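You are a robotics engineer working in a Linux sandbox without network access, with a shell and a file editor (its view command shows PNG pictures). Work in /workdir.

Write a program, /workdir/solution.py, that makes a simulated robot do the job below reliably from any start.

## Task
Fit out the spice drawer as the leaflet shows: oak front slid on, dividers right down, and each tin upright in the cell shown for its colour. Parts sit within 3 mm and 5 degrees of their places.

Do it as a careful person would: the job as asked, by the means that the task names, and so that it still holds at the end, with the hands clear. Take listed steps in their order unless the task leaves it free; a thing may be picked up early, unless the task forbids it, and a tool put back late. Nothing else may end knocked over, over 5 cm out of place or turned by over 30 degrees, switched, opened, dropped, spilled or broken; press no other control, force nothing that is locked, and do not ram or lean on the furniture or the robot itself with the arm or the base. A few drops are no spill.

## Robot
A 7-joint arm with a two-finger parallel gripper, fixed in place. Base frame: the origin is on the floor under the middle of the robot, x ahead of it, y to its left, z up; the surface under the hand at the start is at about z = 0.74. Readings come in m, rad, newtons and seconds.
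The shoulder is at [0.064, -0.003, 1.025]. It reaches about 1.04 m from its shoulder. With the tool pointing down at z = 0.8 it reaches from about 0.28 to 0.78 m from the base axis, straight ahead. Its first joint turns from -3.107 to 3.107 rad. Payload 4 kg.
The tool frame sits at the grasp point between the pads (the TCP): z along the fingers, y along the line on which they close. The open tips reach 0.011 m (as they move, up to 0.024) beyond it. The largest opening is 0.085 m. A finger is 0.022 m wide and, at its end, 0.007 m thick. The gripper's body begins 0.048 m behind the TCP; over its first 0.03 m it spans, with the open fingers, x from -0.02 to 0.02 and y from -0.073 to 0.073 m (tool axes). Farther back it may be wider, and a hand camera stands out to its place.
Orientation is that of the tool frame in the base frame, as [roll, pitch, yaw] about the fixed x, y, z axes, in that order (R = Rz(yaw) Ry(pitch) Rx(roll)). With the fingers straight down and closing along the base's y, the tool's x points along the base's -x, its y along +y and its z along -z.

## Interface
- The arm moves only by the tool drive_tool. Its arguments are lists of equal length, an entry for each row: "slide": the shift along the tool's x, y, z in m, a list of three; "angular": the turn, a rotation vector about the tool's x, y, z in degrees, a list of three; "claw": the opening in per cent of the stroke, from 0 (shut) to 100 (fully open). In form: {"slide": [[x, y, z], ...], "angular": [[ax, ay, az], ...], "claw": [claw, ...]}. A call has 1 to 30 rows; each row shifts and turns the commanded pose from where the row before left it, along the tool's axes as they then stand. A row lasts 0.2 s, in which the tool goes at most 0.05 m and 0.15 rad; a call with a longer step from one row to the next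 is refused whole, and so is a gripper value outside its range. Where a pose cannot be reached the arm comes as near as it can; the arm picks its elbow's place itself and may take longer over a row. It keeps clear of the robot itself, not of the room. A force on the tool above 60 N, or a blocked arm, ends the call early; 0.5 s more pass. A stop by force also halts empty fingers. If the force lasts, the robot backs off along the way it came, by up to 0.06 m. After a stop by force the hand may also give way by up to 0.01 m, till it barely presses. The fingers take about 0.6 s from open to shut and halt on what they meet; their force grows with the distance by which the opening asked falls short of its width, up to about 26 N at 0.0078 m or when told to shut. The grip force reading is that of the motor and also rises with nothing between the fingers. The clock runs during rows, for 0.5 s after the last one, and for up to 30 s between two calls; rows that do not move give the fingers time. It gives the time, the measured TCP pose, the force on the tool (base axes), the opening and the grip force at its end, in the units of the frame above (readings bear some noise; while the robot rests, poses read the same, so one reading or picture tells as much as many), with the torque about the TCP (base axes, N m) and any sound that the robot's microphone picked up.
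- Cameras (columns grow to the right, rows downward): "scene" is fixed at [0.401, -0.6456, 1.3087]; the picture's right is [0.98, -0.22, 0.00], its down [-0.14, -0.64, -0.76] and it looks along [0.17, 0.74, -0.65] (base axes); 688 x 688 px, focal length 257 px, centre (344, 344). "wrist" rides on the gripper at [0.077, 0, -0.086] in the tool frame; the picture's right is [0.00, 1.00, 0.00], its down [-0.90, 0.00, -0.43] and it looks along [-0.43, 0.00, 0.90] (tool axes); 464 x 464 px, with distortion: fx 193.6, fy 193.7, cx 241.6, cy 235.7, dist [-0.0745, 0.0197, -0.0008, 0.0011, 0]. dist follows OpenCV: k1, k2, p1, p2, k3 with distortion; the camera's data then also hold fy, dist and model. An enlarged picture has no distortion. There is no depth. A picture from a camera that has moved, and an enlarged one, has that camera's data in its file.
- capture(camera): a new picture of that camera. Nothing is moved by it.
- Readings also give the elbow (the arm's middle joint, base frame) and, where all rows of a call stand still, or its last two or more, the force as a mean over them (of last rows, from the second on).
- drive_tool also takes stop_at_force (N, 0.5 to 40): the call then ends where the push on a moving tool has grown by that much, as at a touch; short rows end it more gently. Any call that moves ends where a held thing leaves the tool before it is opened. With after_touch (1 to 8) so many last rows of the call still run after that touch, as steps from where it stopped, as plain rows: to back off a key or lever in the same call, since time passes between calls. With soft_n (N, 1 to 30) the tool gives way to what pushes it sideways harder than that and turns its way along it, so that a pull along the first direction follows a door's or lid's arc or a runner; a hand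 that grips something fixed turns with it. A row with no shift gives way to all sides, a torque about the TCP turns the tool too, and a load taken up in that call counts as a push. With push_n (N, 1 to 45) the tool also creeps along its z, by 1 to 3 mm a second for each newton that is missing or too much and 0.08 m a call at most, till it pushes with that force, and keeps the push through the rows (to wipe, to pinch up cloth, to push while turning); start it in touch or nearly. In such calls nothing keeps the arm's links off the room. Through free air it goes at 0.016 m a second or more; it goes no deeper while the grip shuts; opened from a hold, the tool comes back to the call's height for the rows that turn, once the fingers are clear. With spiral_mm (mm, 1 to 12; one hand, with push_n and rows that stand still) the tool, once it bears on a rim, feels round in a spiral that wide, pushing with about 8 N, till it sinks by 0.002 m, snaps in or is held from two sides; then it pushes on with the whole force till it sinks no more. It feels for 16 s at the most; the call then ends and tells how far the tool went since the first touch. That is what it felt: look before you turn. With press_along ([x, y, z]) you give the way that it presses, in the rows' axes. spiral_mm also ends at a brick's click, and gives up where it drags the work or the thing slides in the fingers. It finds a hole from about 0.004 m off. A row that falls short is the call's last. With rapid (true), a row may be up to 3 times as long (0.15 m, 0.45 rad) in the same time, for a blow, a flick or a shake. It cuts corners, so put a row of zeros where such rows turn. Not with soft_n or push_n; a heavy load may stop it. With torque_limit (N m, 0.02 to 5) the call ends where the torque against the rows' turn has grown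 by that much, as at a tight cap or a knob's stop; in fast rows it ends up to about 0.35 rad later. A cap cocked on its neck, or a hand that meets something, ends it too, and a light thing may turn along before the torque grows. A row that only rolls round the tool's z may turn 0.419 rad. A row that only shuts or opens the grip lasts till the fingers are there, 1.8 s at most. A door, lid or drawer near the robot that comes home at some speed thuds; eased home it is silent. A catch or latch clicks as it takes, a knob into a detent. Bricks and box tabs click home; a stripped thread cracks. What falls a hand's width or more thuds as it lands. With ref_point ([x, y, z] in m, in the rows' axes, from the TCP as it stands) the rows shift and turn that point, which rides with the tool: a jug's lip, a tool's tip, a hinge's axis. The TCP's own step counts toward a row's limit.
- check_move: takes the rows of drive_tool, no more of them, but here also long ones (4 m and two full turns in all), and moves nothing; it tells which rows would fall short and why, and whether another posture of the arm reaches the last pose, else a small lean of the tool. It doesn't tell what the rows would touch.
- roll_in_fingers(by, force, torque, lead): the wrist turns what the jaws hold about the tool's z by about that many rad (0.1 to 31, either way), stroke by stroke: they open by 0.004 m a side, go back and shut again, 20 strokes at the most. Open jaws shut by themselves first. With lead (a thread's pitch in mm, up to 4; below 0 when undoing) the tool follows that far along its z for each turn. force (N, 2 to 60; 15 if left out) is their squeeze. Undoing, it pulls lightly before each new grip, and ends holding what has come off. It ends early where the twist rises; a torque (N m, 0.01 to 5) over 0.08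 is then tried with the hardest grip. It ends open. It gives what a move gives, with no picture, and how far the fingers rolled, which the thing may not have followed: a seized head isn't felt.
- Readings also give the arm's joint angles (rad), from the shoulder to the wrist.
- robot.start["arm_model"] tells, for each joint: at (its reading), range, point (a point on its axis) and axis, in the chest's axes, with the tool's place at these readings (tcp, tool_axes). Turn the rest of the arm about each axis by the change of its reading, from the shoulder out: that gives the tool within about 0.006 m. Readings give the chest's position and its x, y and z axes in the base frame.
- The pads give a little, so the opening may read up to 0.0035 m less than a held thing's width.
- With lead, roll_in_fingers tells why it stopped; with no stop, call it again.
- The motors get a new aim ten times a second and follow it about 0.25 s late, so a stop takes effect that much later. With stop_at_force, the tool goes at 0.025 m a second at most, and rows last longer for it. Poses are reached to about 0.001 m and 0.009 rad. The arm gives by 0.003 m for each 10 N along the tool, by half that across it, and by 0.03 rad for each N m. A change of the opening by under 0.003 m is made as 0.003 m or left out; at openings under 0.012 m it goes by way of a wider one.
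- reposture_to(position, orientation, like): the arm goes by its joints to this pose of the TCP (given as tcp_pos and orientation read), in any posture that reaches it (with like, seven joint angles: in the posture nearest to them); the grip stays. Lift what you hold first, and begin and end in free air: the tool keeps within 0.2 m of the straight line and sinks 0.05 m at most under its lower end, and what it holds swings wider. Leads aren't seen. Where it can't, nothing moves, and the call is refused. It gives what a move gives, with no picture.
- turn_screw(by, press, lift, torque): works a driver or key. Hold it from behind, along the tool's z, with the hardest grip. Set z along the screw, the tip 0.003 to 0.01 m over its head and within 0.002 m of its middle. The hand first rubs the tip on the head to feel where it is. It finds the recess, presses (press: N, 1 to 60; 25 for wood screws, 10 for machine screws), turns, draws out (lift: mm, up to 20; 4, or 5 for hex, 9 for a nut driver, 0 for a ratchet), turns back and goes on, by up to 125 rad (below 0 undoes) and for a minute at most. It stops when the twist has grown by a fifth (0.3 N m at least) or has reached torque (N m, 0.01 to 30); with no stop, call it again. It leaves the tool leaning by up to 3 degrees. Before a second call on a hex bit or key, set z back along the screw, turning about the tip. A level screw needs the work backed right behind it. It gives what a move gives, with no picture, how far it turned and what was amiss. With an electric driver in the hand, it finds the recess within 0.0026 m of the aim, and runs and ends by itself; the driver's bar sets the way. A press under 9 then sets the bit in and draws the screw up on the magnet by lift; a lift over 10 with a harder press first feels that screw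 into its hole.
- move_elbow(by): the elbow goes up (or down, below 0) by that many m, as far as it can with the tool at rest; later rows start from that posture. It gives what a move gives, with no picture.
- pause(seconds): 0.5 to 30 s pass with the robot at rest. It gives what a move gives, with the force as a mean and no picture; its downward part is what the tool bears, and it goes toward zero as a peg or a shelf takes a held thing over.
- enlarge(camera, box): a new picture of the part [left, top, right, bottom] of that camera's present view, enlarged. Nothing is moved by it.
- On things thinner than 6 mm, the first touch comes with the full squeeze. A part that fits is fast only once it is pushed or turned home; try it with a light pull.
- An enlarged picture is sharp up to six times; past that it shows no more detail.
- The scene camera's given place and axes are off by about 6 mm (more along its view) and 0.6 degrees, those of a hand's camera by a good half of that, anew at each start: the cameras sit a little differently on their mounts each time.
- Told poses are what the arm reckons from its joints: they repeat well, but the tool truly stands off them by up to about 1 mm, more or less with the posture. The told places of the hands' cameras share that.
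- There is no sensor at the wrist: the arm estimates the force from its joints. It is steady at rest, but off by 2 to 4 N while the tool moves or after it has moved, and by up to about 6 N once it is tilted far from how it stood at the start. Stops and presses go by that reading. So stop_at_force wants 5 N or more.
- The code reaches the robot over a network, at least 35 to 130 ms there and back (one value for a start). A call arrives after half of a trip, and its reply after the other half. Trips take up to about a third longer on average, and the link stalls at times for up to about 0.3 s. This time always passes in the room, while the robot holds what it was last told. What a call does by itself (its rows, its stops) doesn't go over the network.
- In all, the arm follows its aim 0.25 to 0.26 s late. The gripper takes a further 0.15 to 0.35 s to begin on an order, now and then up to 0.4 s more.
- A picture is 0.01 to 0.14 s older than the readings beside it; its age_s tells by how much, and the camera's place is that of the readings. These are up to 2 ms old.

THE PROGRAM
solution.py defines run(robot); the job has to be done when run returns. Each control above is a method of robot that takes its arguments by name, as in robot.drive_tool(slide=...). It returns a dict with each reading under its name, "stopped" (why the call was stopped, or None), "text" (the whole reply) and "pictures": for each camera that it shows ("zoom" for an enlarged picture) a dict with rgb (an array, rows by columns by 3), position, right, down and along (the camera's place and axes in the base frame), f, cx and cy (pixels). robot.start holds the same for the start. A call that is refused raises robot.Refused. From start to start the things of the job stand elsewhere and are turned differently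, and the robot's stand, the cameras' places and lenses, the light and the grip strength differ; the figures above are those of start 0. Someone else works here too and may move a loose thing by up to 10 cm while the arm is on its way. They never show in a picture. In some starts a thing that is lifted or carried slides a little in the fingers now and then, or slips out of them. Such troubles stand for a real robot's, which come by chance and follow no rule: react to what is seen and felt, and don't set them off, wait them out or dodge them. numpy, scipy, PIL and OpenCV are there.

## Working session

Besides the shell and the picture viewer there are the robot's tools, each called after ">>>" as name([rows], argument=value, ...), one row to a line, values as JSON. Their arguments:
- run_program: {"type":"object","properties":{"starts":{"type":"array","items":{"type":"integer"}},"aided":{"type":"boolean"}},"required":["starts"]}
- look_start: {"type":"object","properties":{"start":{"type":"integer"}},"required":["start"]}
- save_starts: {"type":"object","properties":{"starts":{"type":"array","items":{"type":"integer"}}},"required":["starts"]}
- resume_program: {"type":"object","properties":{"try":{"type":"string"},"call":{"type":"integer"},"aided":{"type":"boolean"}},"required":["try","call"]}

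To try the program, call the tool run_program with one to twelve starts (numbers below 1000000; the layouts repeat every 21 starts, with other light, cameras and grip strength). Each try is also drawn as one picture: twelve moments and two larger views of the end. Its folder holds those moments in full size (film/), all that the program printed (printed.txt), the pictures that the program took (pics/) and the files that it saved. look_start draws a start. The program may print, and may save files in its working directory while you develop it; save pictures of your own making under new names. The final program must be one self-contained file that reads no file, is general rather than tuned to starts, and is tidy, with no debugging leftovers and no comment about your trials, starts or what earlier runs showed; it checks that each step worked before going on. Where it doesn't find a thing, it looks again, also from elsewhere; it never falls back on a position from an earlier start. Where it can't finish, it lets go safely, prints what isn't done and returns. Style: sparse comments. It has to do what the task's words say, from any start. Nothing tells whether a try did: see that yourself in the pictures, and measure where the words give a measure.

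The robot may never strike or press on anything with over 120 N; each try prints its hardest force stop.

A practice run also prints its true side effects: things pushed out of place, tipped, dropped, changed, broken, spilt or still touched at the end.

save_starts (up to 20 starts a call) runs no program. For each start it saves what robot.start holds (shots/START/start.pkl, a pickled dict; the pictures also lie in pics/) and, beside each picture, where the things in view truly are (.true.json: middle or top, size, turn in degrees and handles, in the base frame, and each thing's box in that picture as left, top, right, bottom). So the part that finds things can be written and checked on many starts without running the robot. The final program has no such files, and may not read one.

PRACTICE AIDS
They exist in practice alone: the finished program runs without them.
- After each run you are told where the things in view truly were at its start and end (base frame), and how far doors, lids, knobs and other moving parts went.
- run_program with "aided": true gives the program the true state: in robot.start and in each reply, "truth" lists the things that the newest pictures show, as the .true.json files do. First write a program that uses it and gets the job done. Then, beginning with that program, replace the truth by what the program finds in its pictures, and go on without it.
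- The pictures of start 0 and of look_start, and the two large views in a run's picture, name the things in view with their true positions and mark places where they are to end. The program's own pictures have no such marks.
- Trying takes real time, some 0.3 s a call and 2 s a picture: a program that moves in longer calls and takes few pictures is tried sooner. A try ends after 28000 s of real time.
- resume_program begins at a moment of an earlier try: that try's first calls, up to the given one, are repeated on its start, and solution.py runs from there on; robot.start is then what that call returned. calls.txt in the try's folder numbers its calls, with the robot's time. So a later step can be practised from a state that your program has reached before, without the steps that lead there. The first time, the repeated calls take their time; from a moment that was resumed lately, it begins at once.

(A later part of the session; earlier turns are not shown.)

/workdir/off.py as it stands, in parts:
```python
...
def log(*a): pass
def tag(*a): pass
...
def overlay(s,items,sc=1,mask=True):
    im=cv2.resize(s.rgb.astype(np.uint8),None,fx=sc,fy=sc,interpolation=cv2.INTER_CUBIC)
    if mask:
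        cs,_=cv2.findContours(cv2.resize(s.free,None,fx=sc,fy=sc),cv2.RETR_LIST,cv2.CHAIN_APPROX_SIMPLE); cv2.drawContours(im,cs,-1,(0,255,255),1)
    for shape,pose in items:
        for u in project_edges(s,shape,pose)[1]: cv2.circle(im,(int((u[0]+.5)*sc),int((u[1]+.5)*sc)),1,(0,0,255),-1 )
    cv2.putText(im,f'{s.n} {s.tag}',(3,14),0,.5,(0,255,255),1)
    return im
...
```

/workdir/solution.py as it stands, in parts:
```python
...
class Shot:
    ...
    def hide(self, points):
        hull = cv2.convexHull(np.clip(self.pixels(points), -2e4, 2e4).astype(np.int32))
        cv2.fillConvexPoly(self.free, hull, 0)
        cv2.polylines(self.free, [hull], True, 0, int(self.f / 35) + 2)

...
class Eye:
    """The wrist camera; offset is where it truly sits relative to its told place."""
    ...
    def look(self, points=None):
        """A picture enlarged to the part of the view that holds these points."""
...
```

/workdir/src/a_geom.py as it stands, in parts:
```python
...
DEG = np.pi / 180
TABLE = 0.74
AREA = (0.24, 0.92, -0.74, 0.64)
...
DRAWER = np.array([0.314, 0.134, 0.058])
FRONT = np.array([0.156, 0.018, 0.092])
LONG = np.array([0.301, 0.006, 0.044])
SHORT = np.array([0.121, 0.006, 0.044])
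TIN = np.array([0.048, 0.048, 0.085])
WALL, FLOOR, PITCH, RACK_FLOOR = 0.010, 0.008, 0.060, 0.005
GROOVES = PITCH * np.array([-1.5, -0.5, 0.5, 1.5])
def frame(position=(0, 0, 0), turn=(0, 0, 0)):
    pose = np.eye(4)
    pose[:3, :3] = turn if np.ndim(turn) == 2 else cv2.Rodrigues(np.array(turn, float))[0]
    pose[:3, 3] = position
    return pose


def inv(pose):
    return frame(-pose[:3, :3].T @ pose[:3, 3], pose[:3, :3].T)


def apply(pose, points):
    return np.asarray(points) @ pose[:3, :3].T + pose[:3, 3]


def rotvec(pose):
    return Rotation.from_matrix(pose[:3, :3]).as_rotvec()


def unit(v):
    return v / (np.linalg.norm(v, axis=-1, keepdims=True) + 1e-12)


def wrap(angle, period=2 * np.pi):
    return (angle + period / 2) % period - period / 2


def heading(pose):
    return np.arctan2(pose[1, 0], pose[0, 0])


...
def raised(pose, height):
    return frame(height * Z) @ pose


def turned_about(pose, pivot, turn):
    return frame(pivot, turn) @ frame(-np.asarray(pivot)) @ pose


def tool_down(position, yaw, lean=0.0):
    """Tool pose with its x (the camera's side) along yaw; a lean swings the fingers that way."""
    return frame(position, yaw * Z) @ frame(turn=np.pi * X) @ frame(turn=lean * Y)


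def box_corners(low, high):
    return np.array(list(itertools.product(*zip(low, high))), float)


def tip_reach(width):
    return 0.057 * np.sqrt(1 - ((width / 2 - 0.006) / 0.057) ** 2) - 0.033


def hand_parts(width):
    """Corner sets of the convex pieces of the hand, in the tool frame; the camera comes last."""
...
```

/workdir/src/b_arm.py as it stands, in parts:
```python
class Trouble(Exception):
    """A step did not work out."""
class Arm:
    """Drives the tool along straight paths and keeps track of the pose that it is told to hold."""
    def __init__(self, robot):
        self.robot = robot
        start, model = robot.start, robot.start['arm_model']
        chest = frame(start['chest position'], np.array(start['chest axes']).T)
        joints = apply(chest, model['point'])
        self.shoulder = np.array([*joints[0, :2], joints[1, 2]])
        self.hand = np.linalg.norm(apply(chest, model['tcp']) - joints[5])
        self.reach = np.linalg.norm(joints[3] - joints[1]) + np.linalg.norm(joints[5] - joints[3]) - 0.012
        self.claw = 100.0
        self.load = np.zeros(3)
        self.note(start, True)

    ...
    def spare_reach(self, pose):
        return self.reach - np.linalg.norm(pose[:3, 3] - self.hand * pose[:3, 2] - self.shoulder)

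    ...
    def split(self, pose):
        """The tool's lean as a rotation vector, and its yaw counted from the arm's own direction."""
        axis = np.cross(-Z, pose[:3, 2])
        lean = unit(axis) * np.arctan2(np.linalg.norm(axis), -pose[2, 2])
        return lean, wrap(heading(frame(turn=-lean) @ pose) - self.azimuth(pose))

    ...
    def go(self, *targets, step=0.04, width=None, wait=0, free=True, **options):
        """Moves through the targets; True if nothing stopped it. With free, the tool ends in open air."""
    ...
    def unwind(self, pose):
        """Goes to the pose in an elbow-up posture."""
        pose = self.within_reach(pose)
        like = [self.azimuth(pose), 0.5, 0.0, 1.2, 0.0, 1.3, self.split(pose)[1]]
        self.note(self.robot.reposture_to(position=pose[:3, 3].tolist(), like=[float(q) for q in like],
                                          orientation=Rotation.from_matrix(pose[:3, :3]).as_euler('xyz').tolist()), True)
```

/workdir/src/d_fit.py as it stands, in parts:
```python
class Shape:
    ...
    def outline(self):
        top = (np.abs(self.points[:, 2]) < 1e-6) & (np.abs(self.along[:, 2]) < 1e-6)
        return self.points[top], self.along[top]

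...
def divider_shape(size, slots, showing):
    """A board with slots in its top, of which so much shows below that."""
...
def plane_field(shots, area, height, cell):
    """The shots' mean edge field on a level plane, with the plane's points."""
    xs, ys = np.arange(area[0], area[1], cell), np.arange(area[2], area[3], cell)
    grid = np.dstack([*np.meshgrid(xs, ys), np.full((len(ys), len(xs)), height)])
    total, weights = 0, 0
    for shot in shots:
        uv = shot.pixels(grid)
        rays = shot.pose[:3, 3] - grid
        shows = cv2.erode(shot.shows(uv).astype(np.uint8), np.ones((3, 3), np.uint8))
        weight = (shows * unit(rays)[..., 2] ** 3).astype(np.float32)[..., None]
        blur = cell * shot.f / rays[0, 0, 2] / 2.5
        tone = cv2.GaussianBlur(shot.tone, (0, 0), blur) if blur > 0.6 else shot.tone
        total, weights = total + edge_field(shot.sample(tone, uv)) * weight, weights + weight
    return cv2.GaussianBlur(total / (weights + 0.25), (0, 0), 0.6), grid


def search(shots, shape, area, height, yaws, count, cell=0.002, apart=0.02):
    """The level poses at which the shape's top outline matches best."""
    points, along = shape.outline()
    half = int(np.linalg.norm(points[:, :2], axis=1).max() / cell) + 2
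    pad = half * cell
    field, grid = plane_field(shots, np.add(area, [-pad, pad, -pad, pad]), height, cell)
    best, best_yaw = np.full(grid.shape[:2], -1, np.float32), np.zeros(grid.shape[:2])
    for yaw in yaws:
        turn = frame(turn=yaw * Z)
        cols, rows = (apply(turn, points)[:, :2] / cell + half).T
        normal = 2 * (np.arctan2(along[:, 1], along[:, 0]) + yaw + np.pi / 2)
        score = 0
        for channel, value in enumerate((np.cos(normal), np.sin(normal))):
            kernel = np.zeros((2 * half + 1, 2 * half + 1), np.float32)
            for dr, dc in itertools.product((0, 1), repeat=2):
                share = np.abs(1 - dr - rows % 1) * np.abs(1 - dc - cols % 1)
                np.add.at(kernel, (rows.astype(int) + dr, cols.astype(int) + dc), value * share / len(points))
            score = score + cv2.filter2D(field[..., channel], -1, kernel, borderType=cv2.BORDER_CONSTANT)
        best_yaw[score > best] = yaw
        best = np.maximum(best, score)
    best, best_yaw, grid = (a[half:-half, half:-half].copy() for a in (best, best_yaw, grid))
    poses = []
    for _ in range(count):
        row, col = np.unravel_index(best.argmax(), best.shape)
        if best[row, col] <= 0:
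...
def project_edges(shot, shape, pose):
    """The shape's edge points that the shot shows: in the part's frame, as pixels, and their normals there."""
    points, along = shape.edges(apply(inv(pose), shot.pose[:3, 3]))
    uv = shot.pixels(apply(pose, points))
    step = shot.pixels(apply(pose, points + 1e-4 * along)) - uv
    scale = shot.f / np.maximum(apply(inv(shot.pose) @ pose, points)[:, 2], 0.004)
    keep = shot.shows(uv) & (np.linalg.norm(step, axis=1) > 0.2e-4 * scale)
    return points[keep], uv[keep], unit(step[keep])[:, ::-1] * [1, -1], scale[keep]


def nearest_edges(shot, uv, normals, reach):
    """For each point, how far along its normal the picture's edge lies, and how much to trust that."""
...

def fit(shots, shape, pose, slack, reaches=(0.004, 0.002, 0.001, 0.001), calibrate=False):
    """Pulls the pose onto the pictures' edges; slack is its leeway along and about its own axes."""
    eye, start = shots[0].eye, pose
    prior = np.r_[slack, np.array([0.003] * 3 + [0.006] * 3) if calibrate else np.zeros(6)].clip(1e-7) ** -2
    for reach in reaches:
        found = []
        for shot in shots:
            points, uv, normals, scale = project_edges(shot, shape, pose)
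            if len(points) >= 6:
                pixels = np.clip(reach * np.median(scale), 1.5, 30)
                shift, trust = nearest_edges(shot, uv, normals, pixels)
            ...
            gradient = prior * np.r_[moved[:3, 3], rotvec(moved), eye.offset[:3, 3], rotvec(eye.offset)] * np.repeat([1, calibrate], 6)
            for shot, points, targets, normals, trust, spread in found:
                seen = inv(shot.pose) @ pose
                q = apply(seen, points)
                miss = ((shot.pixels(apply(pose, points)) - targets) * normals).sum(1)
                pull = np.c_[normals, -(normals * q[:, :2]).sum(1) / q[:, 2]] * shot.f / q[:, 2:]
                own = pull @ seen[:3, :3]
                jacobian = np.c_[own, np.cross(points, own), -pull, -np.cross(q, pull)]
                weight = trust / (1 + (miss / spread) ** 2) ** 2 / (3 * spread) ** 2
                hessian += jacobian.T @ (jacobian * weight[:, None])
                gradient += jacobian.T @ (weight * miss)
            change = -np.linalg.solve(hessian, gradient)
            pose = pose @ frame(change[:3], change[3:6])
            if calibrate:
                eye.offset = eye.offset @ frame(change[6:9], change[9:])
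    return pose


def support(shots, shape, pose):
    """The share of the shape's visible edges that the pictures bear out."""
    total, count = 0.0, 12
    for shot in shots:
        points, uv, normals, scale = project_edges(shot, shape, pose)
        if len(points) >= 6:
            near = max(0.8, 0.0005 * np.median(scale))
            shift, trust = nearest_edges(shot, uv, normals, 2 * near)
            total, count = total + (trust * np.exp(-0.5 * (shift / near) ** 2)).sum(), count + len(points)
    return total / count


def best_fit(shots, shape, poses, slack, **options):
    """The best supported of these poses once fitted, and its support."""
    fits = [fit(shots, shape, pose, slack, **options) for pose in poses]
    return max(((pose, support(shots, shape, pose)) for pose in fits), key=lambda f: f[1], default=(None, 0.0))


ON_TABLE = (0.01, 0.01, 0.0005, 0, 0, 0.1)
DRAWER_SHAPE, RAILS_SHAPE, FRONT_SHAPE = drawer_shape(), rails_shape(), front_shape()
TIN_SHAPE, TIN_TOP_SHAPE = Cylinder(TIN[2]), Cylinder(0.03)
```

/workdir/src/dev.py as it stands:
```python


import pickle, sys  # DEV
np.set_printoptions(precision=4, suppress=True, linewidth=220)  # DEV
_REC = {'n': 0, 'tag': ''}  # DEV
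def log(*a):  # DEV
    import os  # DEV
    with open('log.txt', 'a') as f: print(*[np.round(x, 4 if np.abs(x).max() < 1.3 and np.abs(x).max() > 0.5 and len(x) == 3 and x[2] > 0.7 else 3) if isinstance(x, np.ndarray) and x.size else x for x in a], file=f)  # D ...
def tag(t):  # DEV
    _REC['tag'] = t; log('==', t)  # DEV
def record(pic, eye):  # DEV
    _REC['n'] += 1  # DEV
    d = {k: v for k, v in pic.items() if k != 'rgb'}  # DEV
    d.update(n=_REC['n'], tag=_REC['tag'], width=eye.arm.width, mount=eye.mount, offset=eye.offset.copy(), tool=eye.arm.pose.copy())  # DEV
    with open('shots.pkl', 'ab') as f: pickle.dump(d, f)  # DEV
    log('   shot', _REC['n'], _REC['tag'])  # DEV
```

View /workdir/m.png

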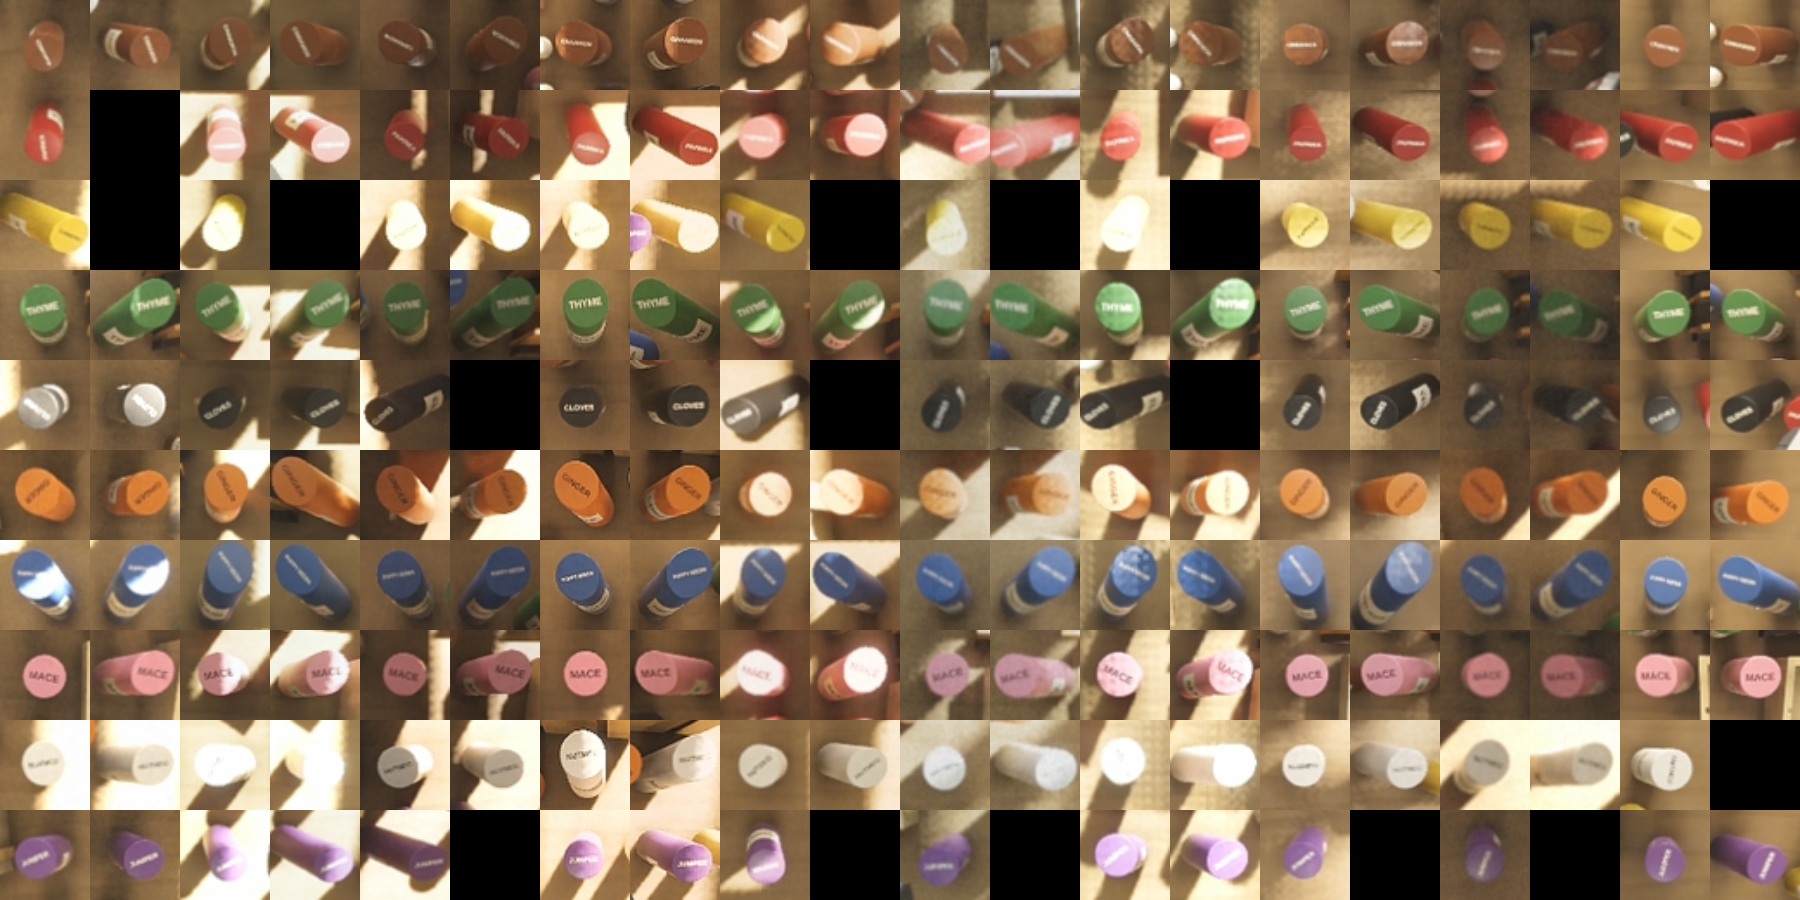

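```bash
cd /workdir; python3 - <<'E'
s=open('src/d_fit.py').read()
s=s.replace('''def fit(shots, shape, pose, slack, reaches=(0.004, 0.002, 0.001, 0.001), calibrate=False):
    """Pulls the pose onto the pictures' edges; slack is its leeway along and about its own axes."""
    eye, start = shots[0].eye, pose''','''def fit(shots, shape, pose, slack, reaches=(0.004, 0.002, 0.001, 0.001), calibrate=None):
    """Pulls the pose onto the pictures' edges; slack is its leeway along and about its own axes.

    Given the pose as each shot alone shows it (calibrate), the camera's offset is solved for too.
    """
    eye, start = shots[0].eye, pose
    alone, calibrate = calibrate, calibrate is not None''')
s=s.replace('''        for shot in shots:
            points, uv, normals, scale = project_edges(shot, shape, pose)
            if len(points) >= 6:
                pixels = np.clip(reach * np.median(scale), 1.5, 30)
                shift, trust = nearest_edges(shot, uv, normals, pixels)
                found.append((shot, points, uv + shift[:, None] * normals, normals, trust, max(pixels / 3, 0.5)))
        for _ in range(3):''','''        for shot, guess in zip(shots, alone or [pose] * len(shots)):
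            points, uv, normals, scale = project_edges(shot, shape, guess)
            if len(points) >= 6:
                pixels = np.clip(reach * np.median(scale), 1.5, 30)
                shift, trust = nearest_edges(shot, uv, normals, pixels)
                found.append((shot, points, uv + shift[:, None] * normals, normals, trust, max(pixels / 3, 0.5)))
        widths, alone = (30, 10, 4, 2, 1) if alone else (1, 1, 1), None
        for width in widths:''')
s=s.replace("weight = trust / (1 + (miss / spread) ** 2) ** 2 / (3 * spread) ** 2","weight = trust / (1 + (miss / spread / width) ** 2) ** 2 / (3 * spread) ** 2")
s=s.replace('''    return points[keep], uv[keep], unit(step[keep])[:, ::-1] * [1, -1], scale[keep]''','''    return points[keep], along[keep], uv[keep], unit(step[keep])[:, ::-1] * [1, -1], scale[keep]''')
s=s.replace("points, uv, normals, scale = project_edges(shot, shape, guess)","points, _, uv, normals, scale = project_edges(shot, shape, guess)")
s=s.replace('"""The shape\'s edge points that the shot shows: in the part\'s frame, as pixels, and their normals there."""','"""The edge points that the shot shows: place and direction on the part; pixel, normal and pixels per metre."""')
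a=s.index('def support'); b=s.index('def best_fit')
s=s[:a]+'''def support(shots, shape, pose):
    """How well the pictures bear out the shape's edges, 0 to 1; each direction of edge has its say."""
    total, count = np.zeros(3), np.zeros(3)
    for shot in shots:
        points, along, uv, normals, scale = project_edges(shot, shape, pose)
        if len(points) >= 6:
            near = max(0.8, 0.0005 * np.median(scale))
            shift, trust = nearest_edges(shot, uv, normals, 2 * near)
            group = np.abs(along).argmax(1)
            total += np.bincount(group, trust * np.exp(-0.5 * (shift / near) ** 2), 3)
            count += np.bincount(group, minlength=3)
    say = np.sqrt(count)
    return float(np.exp(say @ np.log(total / (count + 3) + 0.03) / say.sum())) if count.any() else 0.0


'''+s[b:]
s=s.replace('''    points, along = shape.outline()
''','''    points, along = shape.outline()
    group = np.abs(along).argmax(1)
    weights = np.bincount(group)[group] ** -0.6
''').replace("value * share / len(points))","value * share * weights / weights.sum())")
s=s.replace('''TIN_SHAPE, TIN_TOP_SHAPE''','''LONG_SHAPES = [divider_shape(LONG, GROOVES[2:], showing) for showing in (0, 0.028, LONG[2])]
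SHORT_SHAPES = [divider_shape(SHORT, [], showing) for showing in (0, 0.028, SHORT[2])]
TIN_SHAPE, TIN_TOP_SHAPE''')
open('src/d_fit.py','w').write(s)
s=open('off.py').read().replace("project_edges(s,shape,pose)[1]","project_edges(s,shape,pose)[2]"); open('off.py','w').write(s)
E
cat > src/f_job.py <<'E'


class Part:
    def __init__(self, name, shape, pose):
        self.name, self.shape, self.pose = name, shape, pose
        self.size, self.round = shape.size, isinstance(shape, Cylinder)
        self.placed = False

    def corners(self, margin=0.0):
        return apply(self.pose, self.shape.corners(margin))

    def distance(self, points):
        q = np.abs(apply(inv(self.pose), points) + self.size[2] / 2 * Z)
        if self.round:
            q = np.stack([np.hypot(q[..., 0], q[..., 1]), q[..., 2]], -1) - self.size[1:] / 2
        else:
            q = q - self.size / 2
        return np.linalg.norm(q.clip(0), axis=-1) + q.max(-1).clip(None, 0)


def hand_points(width):
    """Points all over the hand, in the tool frame."""
    points = []
    for part in hand_parts(width):
        for a, b in itertools.combinations(part[part[:, 2] > -0.12], 2):
            points.append(np.linspace(a, b, int(np.linalg.norm(b - a) / 0.012) + 2))
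    return np.unique(np.round(np.vstack(points) / 0.002), axis=0) * 0.002


def around(pose, radius):
    x, y = pose[:2, 3]
    return x - radius, x + radius, y - radius, y + radius


CARRY = TABLE + 0.108


class Job:
    def __init__(self, robot):
        self.robot, self.arm = robot, Arm(robot)
        self.eye = Eye(robot, self.arm)
        self.parts, self.held = [], None

    def view_from(self, camera, yaw, lean=0.0):
        pose = tool_down((0, 0, 0), yaw, lean)
        return frame(camera - apply(pose, self.eye.mount[:3, 3])) @ pose

    def survey(self):
        arm, shots = self.arm, []
        ys = np.array([-0.5, -0.2, 0.1, 0.4]) * 1.0
        ys = ys[::-1] if arm.pose[1, 3] > 0 else ys
        for x, y in [(0.47, y) for y in ys] + [(0.66, y * 0.9) for y in ys[::-1]]:
            pose = self.view_from(np.array([x, y, TABLE + 0.44]), 0.0, 12 * DEG)
            arm.go(pose) if shots else arm.unwind(pose)
            tag('survey')  # DEV
            shots.append(self.eye.look(apply(arm.pose @ self.eye.mount, [[-0.75, -1.15, 1], [0.75, 0.3, 1]])))
        return shots

    def find_drawer(self, shots):
        height = TABLE + DRAWER[2]
        poses = search(shots, DRAWER_SHAPE, AREA, height, np.arange(0, 180, 2) * DEG, 4, cell=0.003)
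        pose, score = best_fit(shots, DRAWER_SHAPE, poses, ON_TABLE)
        pose = pose @ frame(turn=np.pi * Z * (pose[0, 1] < 0))
        close, alone = [], []
        for x, y, z, yaw in ((-0.07, 0.03, 0.2, 90), (-0.15, 0, 0.17, 180), (0.07, 0.03, 0.2, 90), (0.19, 0, 0.17, 0)):
            self.arm.go(self.view_from(apply(pose, [x, y, z]), heading(pose) + yaw * DEG))
            tag('drawer')  # DEV
            close.append(self.eye.look(apply(pose, box_corners((max(x - 0.17, -0.17), -0.075, 0), (min(x + 0.17, 0.17), 0.075, 0)))))
        for shot in close:
            yaws = heading(pose) + np.array([-1, 0, 1]) * DEG
            guesses = search([shot], DRAWER_SHAPE, around(pose, 0.025), height, yaws, 4, cell=0.0015, apart=0.005)
            alone.append(best_fit([shot], DRAWER_SHAPE, guesses + [pose], (0.01, 0.01, 0.005, 0.01, 0.01, 0.03))[0])
        alone += [fit([shot], DRAWER_SHAPE, pose, ON_TABLE) for shot in shots]
        pose = fit(close + shots, DRAWER_SHAPE, pose, (0.01, 0.01, 0.001, 0, 0, 0.05), (0.001, 0.002, 0.001, 0.001), alone)
        ends = [pose, pose @ frame(turn=np.pi * Z)]
        pose = max(ends, key=lambda end: support(close, RAILS_SHAPE, end))
        log('drawer', pose[:3, 3], heading(pose) / DEG, score, [round(support([s], DRAWER_SHAPE, pose), 2) for s in close], 'cal', self.eye.offset[:3, 3] * 1e3, rotvec(self.eye.offset) / DEG)  # DEV
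        self.drawer = Part('drawer', DRAWER_SHAPE, pose)
        return close

    def find_parts(self, shots):
        truth = {}  # DEV
        for t in self.robot.start['truth']: truth[t['name'], tuple(t['centre'])] = t  # DEV
        for t in truth.values():  # DEV
            n = t['name']; pose = frame([*t['centre'][:2], t['foot_top_z'][1]], t['yaw'] * DEG * Z)  # DEV
            if 'front' in n: self.parts.append(Part('front', FRONT_SHAPE, pose @ frame(turn=np.pi / 2 * Z)))  # DEV
            elif 'long' in n: self.parts.append(Part('long', LONG_SHAPES[1], pose))  # DEV
            elif 'short' in n: self.parts.append(Part('short', SHORT_SHAPES[1], pose))  # DEV
            elif 'tin' in n: self.parts.append(Part(n.split()[0], TIN_SHAPE, pose))  # DEV

    def clearance(self, points, skip):
        near = [p for p in self.parts + [self.drawer] if p is not skip
                and p.distance(points[:1])[0] < 0.22]
        return min([p.distance(points).min() for p in near] + [points[:, 2].min() - TABLE])

    def grasps(self, part):
        """Ways to take the part: (cost, tool pose, the part's pose in the tool, opening on the way in)."""
        reach = tip_reach(part.size[1])
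        if part.round:
            azimuth = self.arm.azimuth(part.pose)
            upright = frame(part.pose[:3, 3])
            bases = [(upright @ frame(turn=(azimuth + a * DEG) * Z), 0.0, abs(a) / 300) for a in range(-120, 121, 15)]
            depth, openings = 0.027, (0.072, 0.062)
        elif part.name == 'front':
            bases = [(part.pose, x, abs(x) * 20) for x in (0, -0.015, 0.015)]
            depth, openings = 0.030, (0.046, 0.036)
        else:
            x = -PITCH / 2 if part.name == 'short' else 0.0
            bases = [(part.pose @ frame(turn=a * Z), x, 0.0) for a in (0, np.pi)]
            depth, openings = 0.022, (0.022,)
        for base, x, cost in bases:
            inward = np.sign(apply(inv(base), self.arm.shoulder)[1])
            for lean in np.array([0, 8, -8, 16, -16, 24, -24]) * DEG:
                pad = np.array([x, 0, 0.01 - depth + 0.011 * abs(np.sin(lean))])
                hold = tool_down(pad, 0.0, lean) @ frame((0.01 - reach) * Z)
                for tilt in np.arange(0, 20, 1.0) * DEG:
                    tool = base @ turned_about(hold, pad, -inward * tilt * X)
                    if self.arm.spare_reach(raised(tool, 0.015)) > 0:
                        for k, opening in enumerate(openings):
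                            yield cost + abs(lean) + 5 * tilt + 0.2 * k, tool, inv(hold), opening
                        break

    def plan_grasp(self, part):
        best, points = None, {}
        for cost, tool, held, opening in sorted(self.grasps(part), key=lambda g: g[0]):
            if best and cost > best[0]:
                break
            if opening not in points:
                points[opening] = hand_points(opening)
            room = self.clearance(apply(tool, points[opening]), part)
            cost += 100 * max(0.014 - room, 0) + 1000 * max(0.004 - room, 0)
            if not best or cost < best[0]:
                best = cost, tool, held, opening, room
        if not best:
            raise Trouble(f'the {part.name} is out of reach')
        log('grasp', part.name, best[0], best[1][:3, 3], 'yaw', heading(best[1]) / DEG, 'lean', self.arm.split(best[1])[0] / DEG, best[3:])  # DEV
        return best[1:4]

    def high(self, tool):
        """The same tool pose, at the height for passing over everything."""
        lowest = min(apply(tool, self.arm.load)[2], tool[2, 3] - 0.026)
        return raised(tool, max(CARRY - lowest, 0))

    def travel(self, tool, **options):
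        arm = self.arm
        start = [self.high(arm.aim)] if self.high(arm.aim)[2, 3] - arm.aim[2, 3] > 0.002 else []
        return arm.go(*start, self.high(tool), **options)

    def pick(self, part):
        arm = self.arm
        tool, held, opening = self.plan_grasp(part)
        self.travel(tool, width=max(opening, 0.06))
        tag('pre ' + part.name)  # DEV
        shot = self.eye.look(part.corners(0.03))
        pose = fit([shot], part.shape, part.pose, ON_TABLE)
        log('pre', pose[:3, 3], 'moved', (pose[:3, 3] - part.pose[:3, 3]) * 1e3, wrap(heading(pose) - heading(part.pose)) / DEG, 'support', support([shot], part.shape, pose))  # DEV
        part.pose = pose
        tool, held, opening = self.plan_grasp(part)
        arm.go(self.high(tool), width=opening, wait=2)
        if not arm.go(raised(tool, 0.04), tool, stop_at_force=8):
            raise Trouble('touch on the way down')
        arm.go(width=0.0, wait=7, free=False)
        self.held, arm.load = held, apply(held, -part.size[2] * Z)
        arm.go(raised(arm.aim, 0.02), step=0.006)
        arm.go(self.high(arm.aim), step=0.02)

    def measure_hold(self, part, shape, seat):
        """Looks at the held part over its seat; gives the drawer's pose as the same picture shows it."""
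        arm, eye = self.arm, self.eye
        top = apply(arm.pose @ self.held, shape.outline()[0])
        top = top[apply(inv(arm.pose), top)[:, 0] > -0.03]
        tag('held ' + part.name)  # DEV
        shot = eye.look(np.vstack([top, apply(seat, box_corners((-0.03, -0.07, 0), (0.03, 0.07, 0)))]))
        slack = (0.005, 0.0005, 0.002, 0.002, 0.01, 0.005)
        pose = fit([shot], shape, shot.tool @ self.held, slack)
        loose = fit([shot], shape, pose, (0.01, 0.001, 0.01, 0.002, 0.1, 0.01))
        for p in (pose, loose):  # DEV
            d = inv(shot.tool @ self.held) @ p; log('hold', d[:3, 3] * 1e3, rotvec(d) / DEG, support([shot], shape, p))  # DEV
        self.held = inv(shot.tool) @ pose
        shot.hide(apply(pose, shape.corners(0.001)))
        drawer = fit([shot], DRAWER_SHAPE, self.drawer.pose, (0.001, 0.001, 0, 0, 0, 0.003), (0.002, 0.001, 0.001))
        d = inv(self.drawer.pose) @ drawer; log('drawer now', d[:3, 3] * 1e3, rotvec(d) / DEG, support([shot], DRAWER_SHAPE, drawer))  # DEV
        return drawer

    def lower(self, seat, force):
        """Lowers the held part toward its seat; gives how far above that it came to rest."""
        arm = self.arm
        arm.go(raised(seat @ inv(self.held), -0.003), step=0.004, stop_at_force=force, free=False)
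        left = (arm.pose @ self.held)[2, 3] - seat[2, 3]
        log('lower left', left * 1e3)  # DEV
        return left

    def release(self, opening):
        arm = self.arm
        arm.go(width=opening, wait=6, free=False)
        self.held, arm.load = None, np.zeros(3)
        arm.go(raised(arm.aim, 0.035), step=0.012)

    def place(self, part, place, entry, shape, turns):
        arm = self.arm
        options = [place @ frame(turn=a * DEG * Z) for a in turns]
        place = min(options, key=lambda o: abs(arm.split(self.drawer.pose @ o @ inv(self.held))[1]))
        seat = self.drawer.pose @ place
        self.travel(seat @ inv(self.held))
        arm.go(raised(seat, entry + 0.012) @ inv(self.held), step=0.015)
        seat = self.measure_hold(part, shape, seat) @ place
        arm.go(raised(seat, entry + 0.004) @ inv(self.held))
        left = self.lower(seat, 8)
        for attempt in range(4):
            if left < 0.004:
                break
            arm.go(raised(seat, entry + 0.012) @ inv(self.held), step=0.01)
            seat = self.measure_hold(part, shape, seat) @ place
            arm.go(raised(seat, entry + 0.004) @ inv(self.held))
            left = self.lower(seat, 12)
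        if left > 0.004:
            raise Trouble('not in')
        self.release(part.size[1] + 0.014)
        part.pose, part.placed = seat, True
        arm.go(self.high(arm.aim))
        tag('after ' + part.name)  # DEV
        self.eye.look(part.corners(0.02))

    def run(self):
        shots = self.survey()
        self.find_drawer(shots)
        self.find_parts(shots)
        named = lambda name: [p for p in self.parts if p.name == name and not p.placed]
        floor = FLOOR - DRAWER[2]
        part = named('front')[0]
        self.pick(part)
        self.place(part, frame(((DRAWER[0] + FRONT[1]) / 2 + 0.0003, 0, FRONT[2] - DRAWER[2]), np.pi / 2 * Z), 0.056, FRONT_SHAPE, [0])
        part = named('long')[0]
        self.pick(part)
        self.place(part, frame((0, 0, floor + LONG[2])), -floor, LONG_SHAPES[2], [0, 180])
        for x in GROOVES:
            part = named('short')[0]
            self.pick(part)
            self.place(part, frame((x, 0, floor + SHORT[2])), -floor, SHORT_SHAPES[2], [90, -90])
        for y, row in zip((0.5, -0.5), PLAN):
            for x, name in enumerate(row):
                part = named(name)[0]
                self.pick(part)
                self.place(part, frame(((x - 2) * PITCH, y * PITCH, floor + TIN[2])), 0.085, TIN_SHAPE, [45, 135, -45, -135])
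        self.arm.go(self.view_from(apply(self.drawer.pose, [0, 0.03, 0.28]), 0, 15 * DEG))
        tag('end')  # DEV
        self.eye.look(self.drawer.corners(0.04))


PLAN = (('cinnamon', 'paprika', 'turmeric', 'thyme', 'cloves'), ('ginger', 'poppy', 'mace', 'nutmeg', 'juniper'))


def run(robot):
    try:
        Job(robot).run()
    except Trouble as trouble:
        print('Not done:', trouble)
E
sed -i 's/np.linalg.norm(joints\[5\] - joints\[3\]) - 0.012/np.linalg.norm(joints[5] - joints[3]) - 0.008/' src/b_arm.py
cat > build.sh <<'E'
#!/bin/bash
# build.sh [final]
cd /workdir
if [ "$1" = final ]; then cat src/[a-y]_*.py | grep -v '# DEV$' > solution.py
else cat src/a_geom.py src/dev.py src/[b-y]_*.py > solution.py; fi
python3 -m py_compile solution.py && wc -l solution.py
E
chmod +x build.sh; ./build.sh
```

```text
804 solution.py
```

>>> run_program(starts=[3], aided=true)

```text
start 3: the program ran to its end; ended at 205 s after 116 calls; force stops 0; side effects: sd short2 is still touched; picture: runs/009_start3/film.png
truly, at the start (base frame, m): oak drawer front middle [0.753, -0.296, 0.786], turned 37.0 degrees; long divider middle [0.766, 0.046, 0.767], turned -94.0 degrees; short divider middle [0.685, -0.025, 0.767], turned -94.0 degrees; short divider middle [0.695, 0.127, 0.767], turned -94.0 degrees; short divider middle [0.723, -0.027, 0.767], turned -94.0 degrees; short divider middle [0.733, 0.125, 0.767], turned -94.0 degrees; cinnamon tin middle [0.608, 0.315, 0.782], turned -124.0 degrees; paprika tin middle [0.538, 0.207, 0.782], turned -90.0 degrees; turmeric tin middle [0.429, -0.255, 0.782], turned -84.0 degrees; thyme tin middle [0.702, 0.233, 0.782], turned -74.0 degrees; cloves tin middle [0.464, 0.339, 0.782], turned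 -37.0 degrees; ginger tin middle [0.615, -0.239, 0.782], turned -102.0 degrees; poppy seeds tin middle [0.684, 0.316, 0.782], turned -94.0 degrees; mace tin middle [0.624, 0.22, 0.782], turned -92.0 degrees; nutmeg tin middle [0.603, -0.366, 0.782], turned -94.0 degrees; juniper tin middle [0.509, -0.293, 0.782], turned -33.0 degrees
truly, at the end (base frame, m): oak drawer front middle [0.565, -0.178, 0.787], turned -90.0 degrees; long divider middle [0.564, -0.011, 0.769], turned -90.0 degrees; short divider middle [0.564, 0.079, 0.769], turned 0.0 degrees; short divider middle [0.564, 0.019, 0.769], turned 0.0 degrees; short divider middle [0.568, -0.041, 0.797], turned 0.0 degrees; short divider middle [0.733, 0.124, 0.767], turned -94.0 degrees; paprika tin middle [0.538, 0.207, 0.782], turned -90.0 degrees; turmeric tin middle [0.429, -0.255, 0.782], turned -84.0 degrees; thyme tin middle [0.702, 0.233, 0.782], turned -74.0 degrees; cloves tin middle [0.464, 0.339, 0.782], turned -37.0 degrees; ginger tin middle [0.615, -0.239, 0.782], turned -102.0 degrees; nutmeg tin middle [0.603, -0.366, 0.782], turned -94.0 degrees; juniper tin middle [0.509, -0.293, 0.782], turned -33.0 degrees; spice drawer box middle [0.564, -0.014, 0.769], turned -90.0 degrees; slotted divider stand middle [0.728, 0.049, 0.749], turned -94.0 degrees; leaflet middle [0.931, -0.097, 0.873], turned -89.0 degrees
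Not done: not in
```

```bash
cd /workdir && ls && wc -l src/* && cat build.sh && cat src/a_geom.py src/dev.py src/b_arm.py
```

```text
__pycache__
build.sh
cal3.npy
dev
lay.py
lay.txt
m.png
m2.png
m_scene.png
meas.py
meas2.py
mont.py
off.py
par3.pkl
par3b.pkl
pics
runs
shots
solution.py
src
start0
t.py
t1.py
t2.py
vt.py
   92 src/a_geom.py
  105 src/b_arm.py
   69 src/c_cam.py
  265 src/d_fit.py
   16 src/dev.py
  257 src/f_job.py
  804 total
#!/bin/bash
# build.sh [final]
cd /workdir
if [ "$1" = final ]; then cat src/[a-y]_*.py | grep -v '# DEV$' > solution.py
else cat src/a_geom.py src/dev.py src/[b-y]_*.py > solution.py; fi
python3 -m py_compile solution.py && wc -l solution.py
"""Fits out the spice drawer: oak front, long divider, short dividers, then the tins row by row."""
import itertools

import cv2
import numpy as np
from scipy.optimize import linear_sum_assignment
from scipy.spatial.transform import Rotation

X, Y, Z = np.eye(3)
DEG = np.pi / 180
TABLE = 0.74
AREA = (0.24, 0.92, -0.74, 0.64)

# A part's frame lies in the middle of its top, z up, x along its length.
DRAWER = np.array([0.314, 0.134, 0.058])
FRONT = np.array([0.156, 0.018, 0.092])
LONG = np.array([0.301, 0.006, 0.044])
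SHORT = np.array([0.121, 0.006, 0.044])
TIN = np.array([0.048, 0.048, 0.085])
WALL, FLOOR, PITCH, RACK_FLOOR = 0.010, 0.008, 0.060, 0.005
GROOVES = PITCH * np.array([-1.5, -0.5, 0.5, 1.5])


def frame(position=(0, 0, 0), turn=(0, 0, 0)):
    pose = np.eye(4)
    pose[:3, :3] = turn if np.ndim(turn) == 2 else cv2.Rodrigues(np.array(turn, float))[0]
    pose[:3, 3] = position
    return pose


def inv(pose):
    return frame(-pose[:3, :3].T @ pose[:3, 3], pose[:3, :3].T)


def apply(pose, points):
    return np.asarray(points) @ pose[:3, :3].T + pose[:3, 3]


def rotvec(pose):
    return Rotation.from_matrix(pose[:3, :3]).as_rotvec()


def unit(v):
    return v / (np.linalg.norm(v, axis=-1, keepdims=True) + 1e-12)


def wrap(angle, period=2 * np.pi):
    return (angle + period / 2) % period - period / 2


def heading(pose):
    return np.arctan2(pose[1, 0], pose[0, 0])


def gap(a, b):
    return np.linalg.norm(a[:2, 3] - b[:2, 3])


def raised(pose, height):
    return frame(height * Z) @ pose


def turned_about(pose, pivot, turn):
    return frame(pivot, turn) @ frame(-np.asarray(pivot)) @ pose


def tool_down(position, yaw, lean=0.0):
    """Tool pose with its x (the camera's side) along yaw; a lean swings the fingers that way."""
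    return frame(position, yaw * Z) @ frame(turn=np.pi * X) @ frame(turn=lean * Y)


def box_corners(low, high):
    return np.array(list(itertools.product(*zip(low, high))), float)


def tip_reach(width):
    return 0.057 * np.sqrt(1 - ((width / 2 - 0.006) / 0.057) ** 2) - 0.033


def hand_parts(width):
    """Corner sets of the convex pieces of the hand, in the tool frame; the camera comes last."""
    h, tip = width / 2, tip_reach(width)
    parts = []
    for side in (1, -1):
        knuckle = box_corners((-0.016, h, tip - 0.058), (0.016, h + 0.026, tip - 0.044))
        pieces = [box_corners((-0.011, h, tip - 0.044), (0.011, h + 0.008, tip)),
                  np.vstack([knuckle, box_corners((-0.02, h, tip - 0.044), (0.02, h + 0.012, tip - 0.038))]),
                  np.vstack([knuckle, box_corners((-0.02, 0.005, -0.09), (0.02, 0.074, -0.062))])]
        parts += [piece * [1, side, 1] for piece in pieces]
    return parts + [box_corners((-0.02, -0.04, -0.09), (0.02, 0.04, -0.046)),
                    box_corners((-0.062, -0.043, -0.2), (0.03, 0.043, -0.078)),
                    box_corners((0.06, -0.024, -0.115), (0.104, 0.024, -0.076))]


import pickle, sys  # DEV
np.set_printoptions(precision=4, suppress=True, linewidth=220)  # DEV
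_REC = {'n': 0, 'tag': ''}  # DEV
def log(*a):  # DEV
    import os  # DEV
    with open('log.txt', 'a') as f: print(*[np.round(x, 4 if np.abs(x).max() < 1.3 and np.abs(x).max() > 0.5 and len(x) == 3 and x[2] > 0.7 else 3) if isinstance(x, np.ndarray) and x.size else x for x in a], file=f)  # DEV
def tag(t):  # DEV
    _REC['tag'] = t; log('==', t)  # DEV
def record(pic, eye):  # DEV
    _REC['n'] += 1  # DEV
    d = {k: v for k, v in pic.items() if k != 'rgb'}  # DEV
    d.update(n=_REC['n'], tag=_REC['tag'], width=eye.arm.width, mount=eye.mount, offset=eye.offset.copy(), tool=eye.arm.pose.copy())  # DEV
    with open('shots.pkl', 'ab') as f: pickle.dump(d, f)  # DEV
    log('   shot', _REC['n'], _REC['tag'])  # DEV


class Trouble(Exception):
    """A step did not work out."""


class Arm:
    """Drives the tool along straight paths and keeps track of the pose that it is told to hold."""

    def __init__(self, robot):
        self.robot = robot
        start, model = robot.start, robot.start['arm_model']
        chest = frame(start['chest position'], np.array(start['chest axes']).T)
        joints = apply(chest, model['point'])
        self.shoulder = np.array([*joints[0, :2], joints[1, 2]])
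        self.hand = np.linalg.norm(apply(chest, model['tcp']) - joints[5])
        self.reach = np.linalg.norm(joints[3] - joints[1]) + np.linalg.norm(joints[5] - joints[3]) - 0.008
        self.claw = 100.0
        self.load = np.zeros(3)
        self.note(start, True)

    def note(self, reply, anew=False):
        self.pose = frame(reply['tcp_pos'], Rotation.from_euler('xyz', reply['orientation']).as_matrix())
        self.width, self.joints = reply['width'], reply['joint angles']
        self.force, self.stopped = np.array(reply['ft_force']), reply['stopped']
        if anew:
            self.aim, self.readings = self.pose.copy(), 0

    def azimuth(self, pose):
        return np.arctan2(*(pose[:2, 3] - self.shoulder[:2])[::-1])

    def spare_reach(self, pose):
        return self.reach - np.linalg.norm(pose[:3, 3] - self.hand * pose[:3, 2] - self.shoulder)

    def within_reach(self, pose):
        """Leans the tool about the foot of what it holds, just enough to reach."""
        pivot = apply(pose, self.load)
        axis = unit(np.cross(Z, self.shoulder - pivot))
        for _ in range(40):
            short = -self.spare_reach(pose)
            if short <= 0:
                break
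            pose = turned_about(pose, pivot, axis * min(0.05, 2.5 * short + 1e-4))
        return pose

    def split(self, pose):
        """The tool's lean as a rotation vector, and its yaw counted from the arm's own direction."""
        axis = np.cross(-Z, pose[:3, 2])
        lean = unit(axis) * np.arctan2(np.linalg.norm(axis), -pose[2, 2])
        return lean, wrap(heading(frame(turn=-lean) @ pose) - self.azimuth(pose))

    def path(self, start, end, step):
        """Poses from start to end that never turn the wrist through its dead zone."""
        (lean0, yaw0), (lean1, yaw1) = self.split(start), self.split(end)
        yaw0, yaw1 = yaw0 + self.azimuth(start), yaw1 + self.azimuth(end)
        foot0, foot1 = apply(start, self.load), apply(end, self.load)
        turn = np.hypot(yaw1 - yaw0, np.linalg.norm(lean1 - lean0))
        count = max(1, int(np.ceil(max(np.linalg.norm(foot1 - foot0) / step, turn / 0.13))))
        poses = []
        for s in np.arange(1, count + 1) / count:
            pose = frame(foot0 + s * (foot1 - foot0), lean0 + s * (lean1 - lean0))
            poses.append(self.within_reach(pose @ tool_down((0, 0, 0), yaw0 + s * (yaw1 - yaw0)) @ frame(-self.load)))
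        return poses

    def go(self, *targets, step=0.04, width=None, wait=0, free=True, **options):
        """Moves through the targets; True if nothing stopped it. With free, the tool ends in open air."""
        if width is not None:
            self.claw = float(np.clip(width / 0.085 * 100, 0, 100))
        rows, last = [], self.aim
        for target in targets:
            for pose in self.path(last, target, step):
                move = inv(last) @ pose
                count = int(max(np.linalg.norm(move[:3, 3]) / 0.049, np.linalg.norm(rotvec(move)) / 0.148)) + 1
                for k in range(1, count + 1):
                    rows.append(last @ frame(move[:3, 3] * k / count, rotvec(move) * k / count))
                last = pose
        rows += [last] * wait
        for first in range(0, len(rows), 30):
            poses = [self.aim] + rows[first:first + 30]
            moves = [inv(a) @ b for a, b in zip(poses, poses[1:])]
            self.note(self.robot.drive_tool(slide=[m[:3, 3].tolist() for m in moves],
                                            angular=[(rotvec(m) / DEG).tolist() for m in moves],
                                            claw=[self.claw] * len(moves), **options))
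            self.aim = poses[-1]
            miss = inv(self.aim) @ self.pose
            log('   go', self.aim[:3, 3], 'miss', (self.pose[:3, 3] - self.aim[:3, 3]) * 1e3, rotvec(miss) / DEG, 'F', self.force, 'w', self.width, 'q', np.round(self.joints, 1), self.stopped)  # DEV
            if self.stopped or (free and np.linalg.norm(miss[:3, 3]) > 0.006):
                self.aim, self.readings = self.pose.copy(), 0
                return False
            if free and targets:
                # Each move lands a little off at random, so the mean of the readings tells the aim.
                self.readings += 1
                share = 1 / min(self.readings, 8)
                self.aim = self.aim @ frame(miss[:3, 3] * share, rotvec(miss) * share)
        return True

    def grip(self, width):
        self.go(width=width, wait=6)

    def unwind(self, pose):
        """Goes to the pose in an elbow-up posture."""
        pose = self.within_reach(pose)
        like = [self.azimuth(pose), 0.5, 0.0, 1.2, 0.0, 1.3, self.split(pose)[1]]
        self.note(self.robot.reposture_to(position=pose[:3, 3].tolist(), like=[float(q) for q in like],
                                          orientation=Rotation.from_matrix(pose[:3, :3]).as_euler('xyz').tolist()), True)
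```

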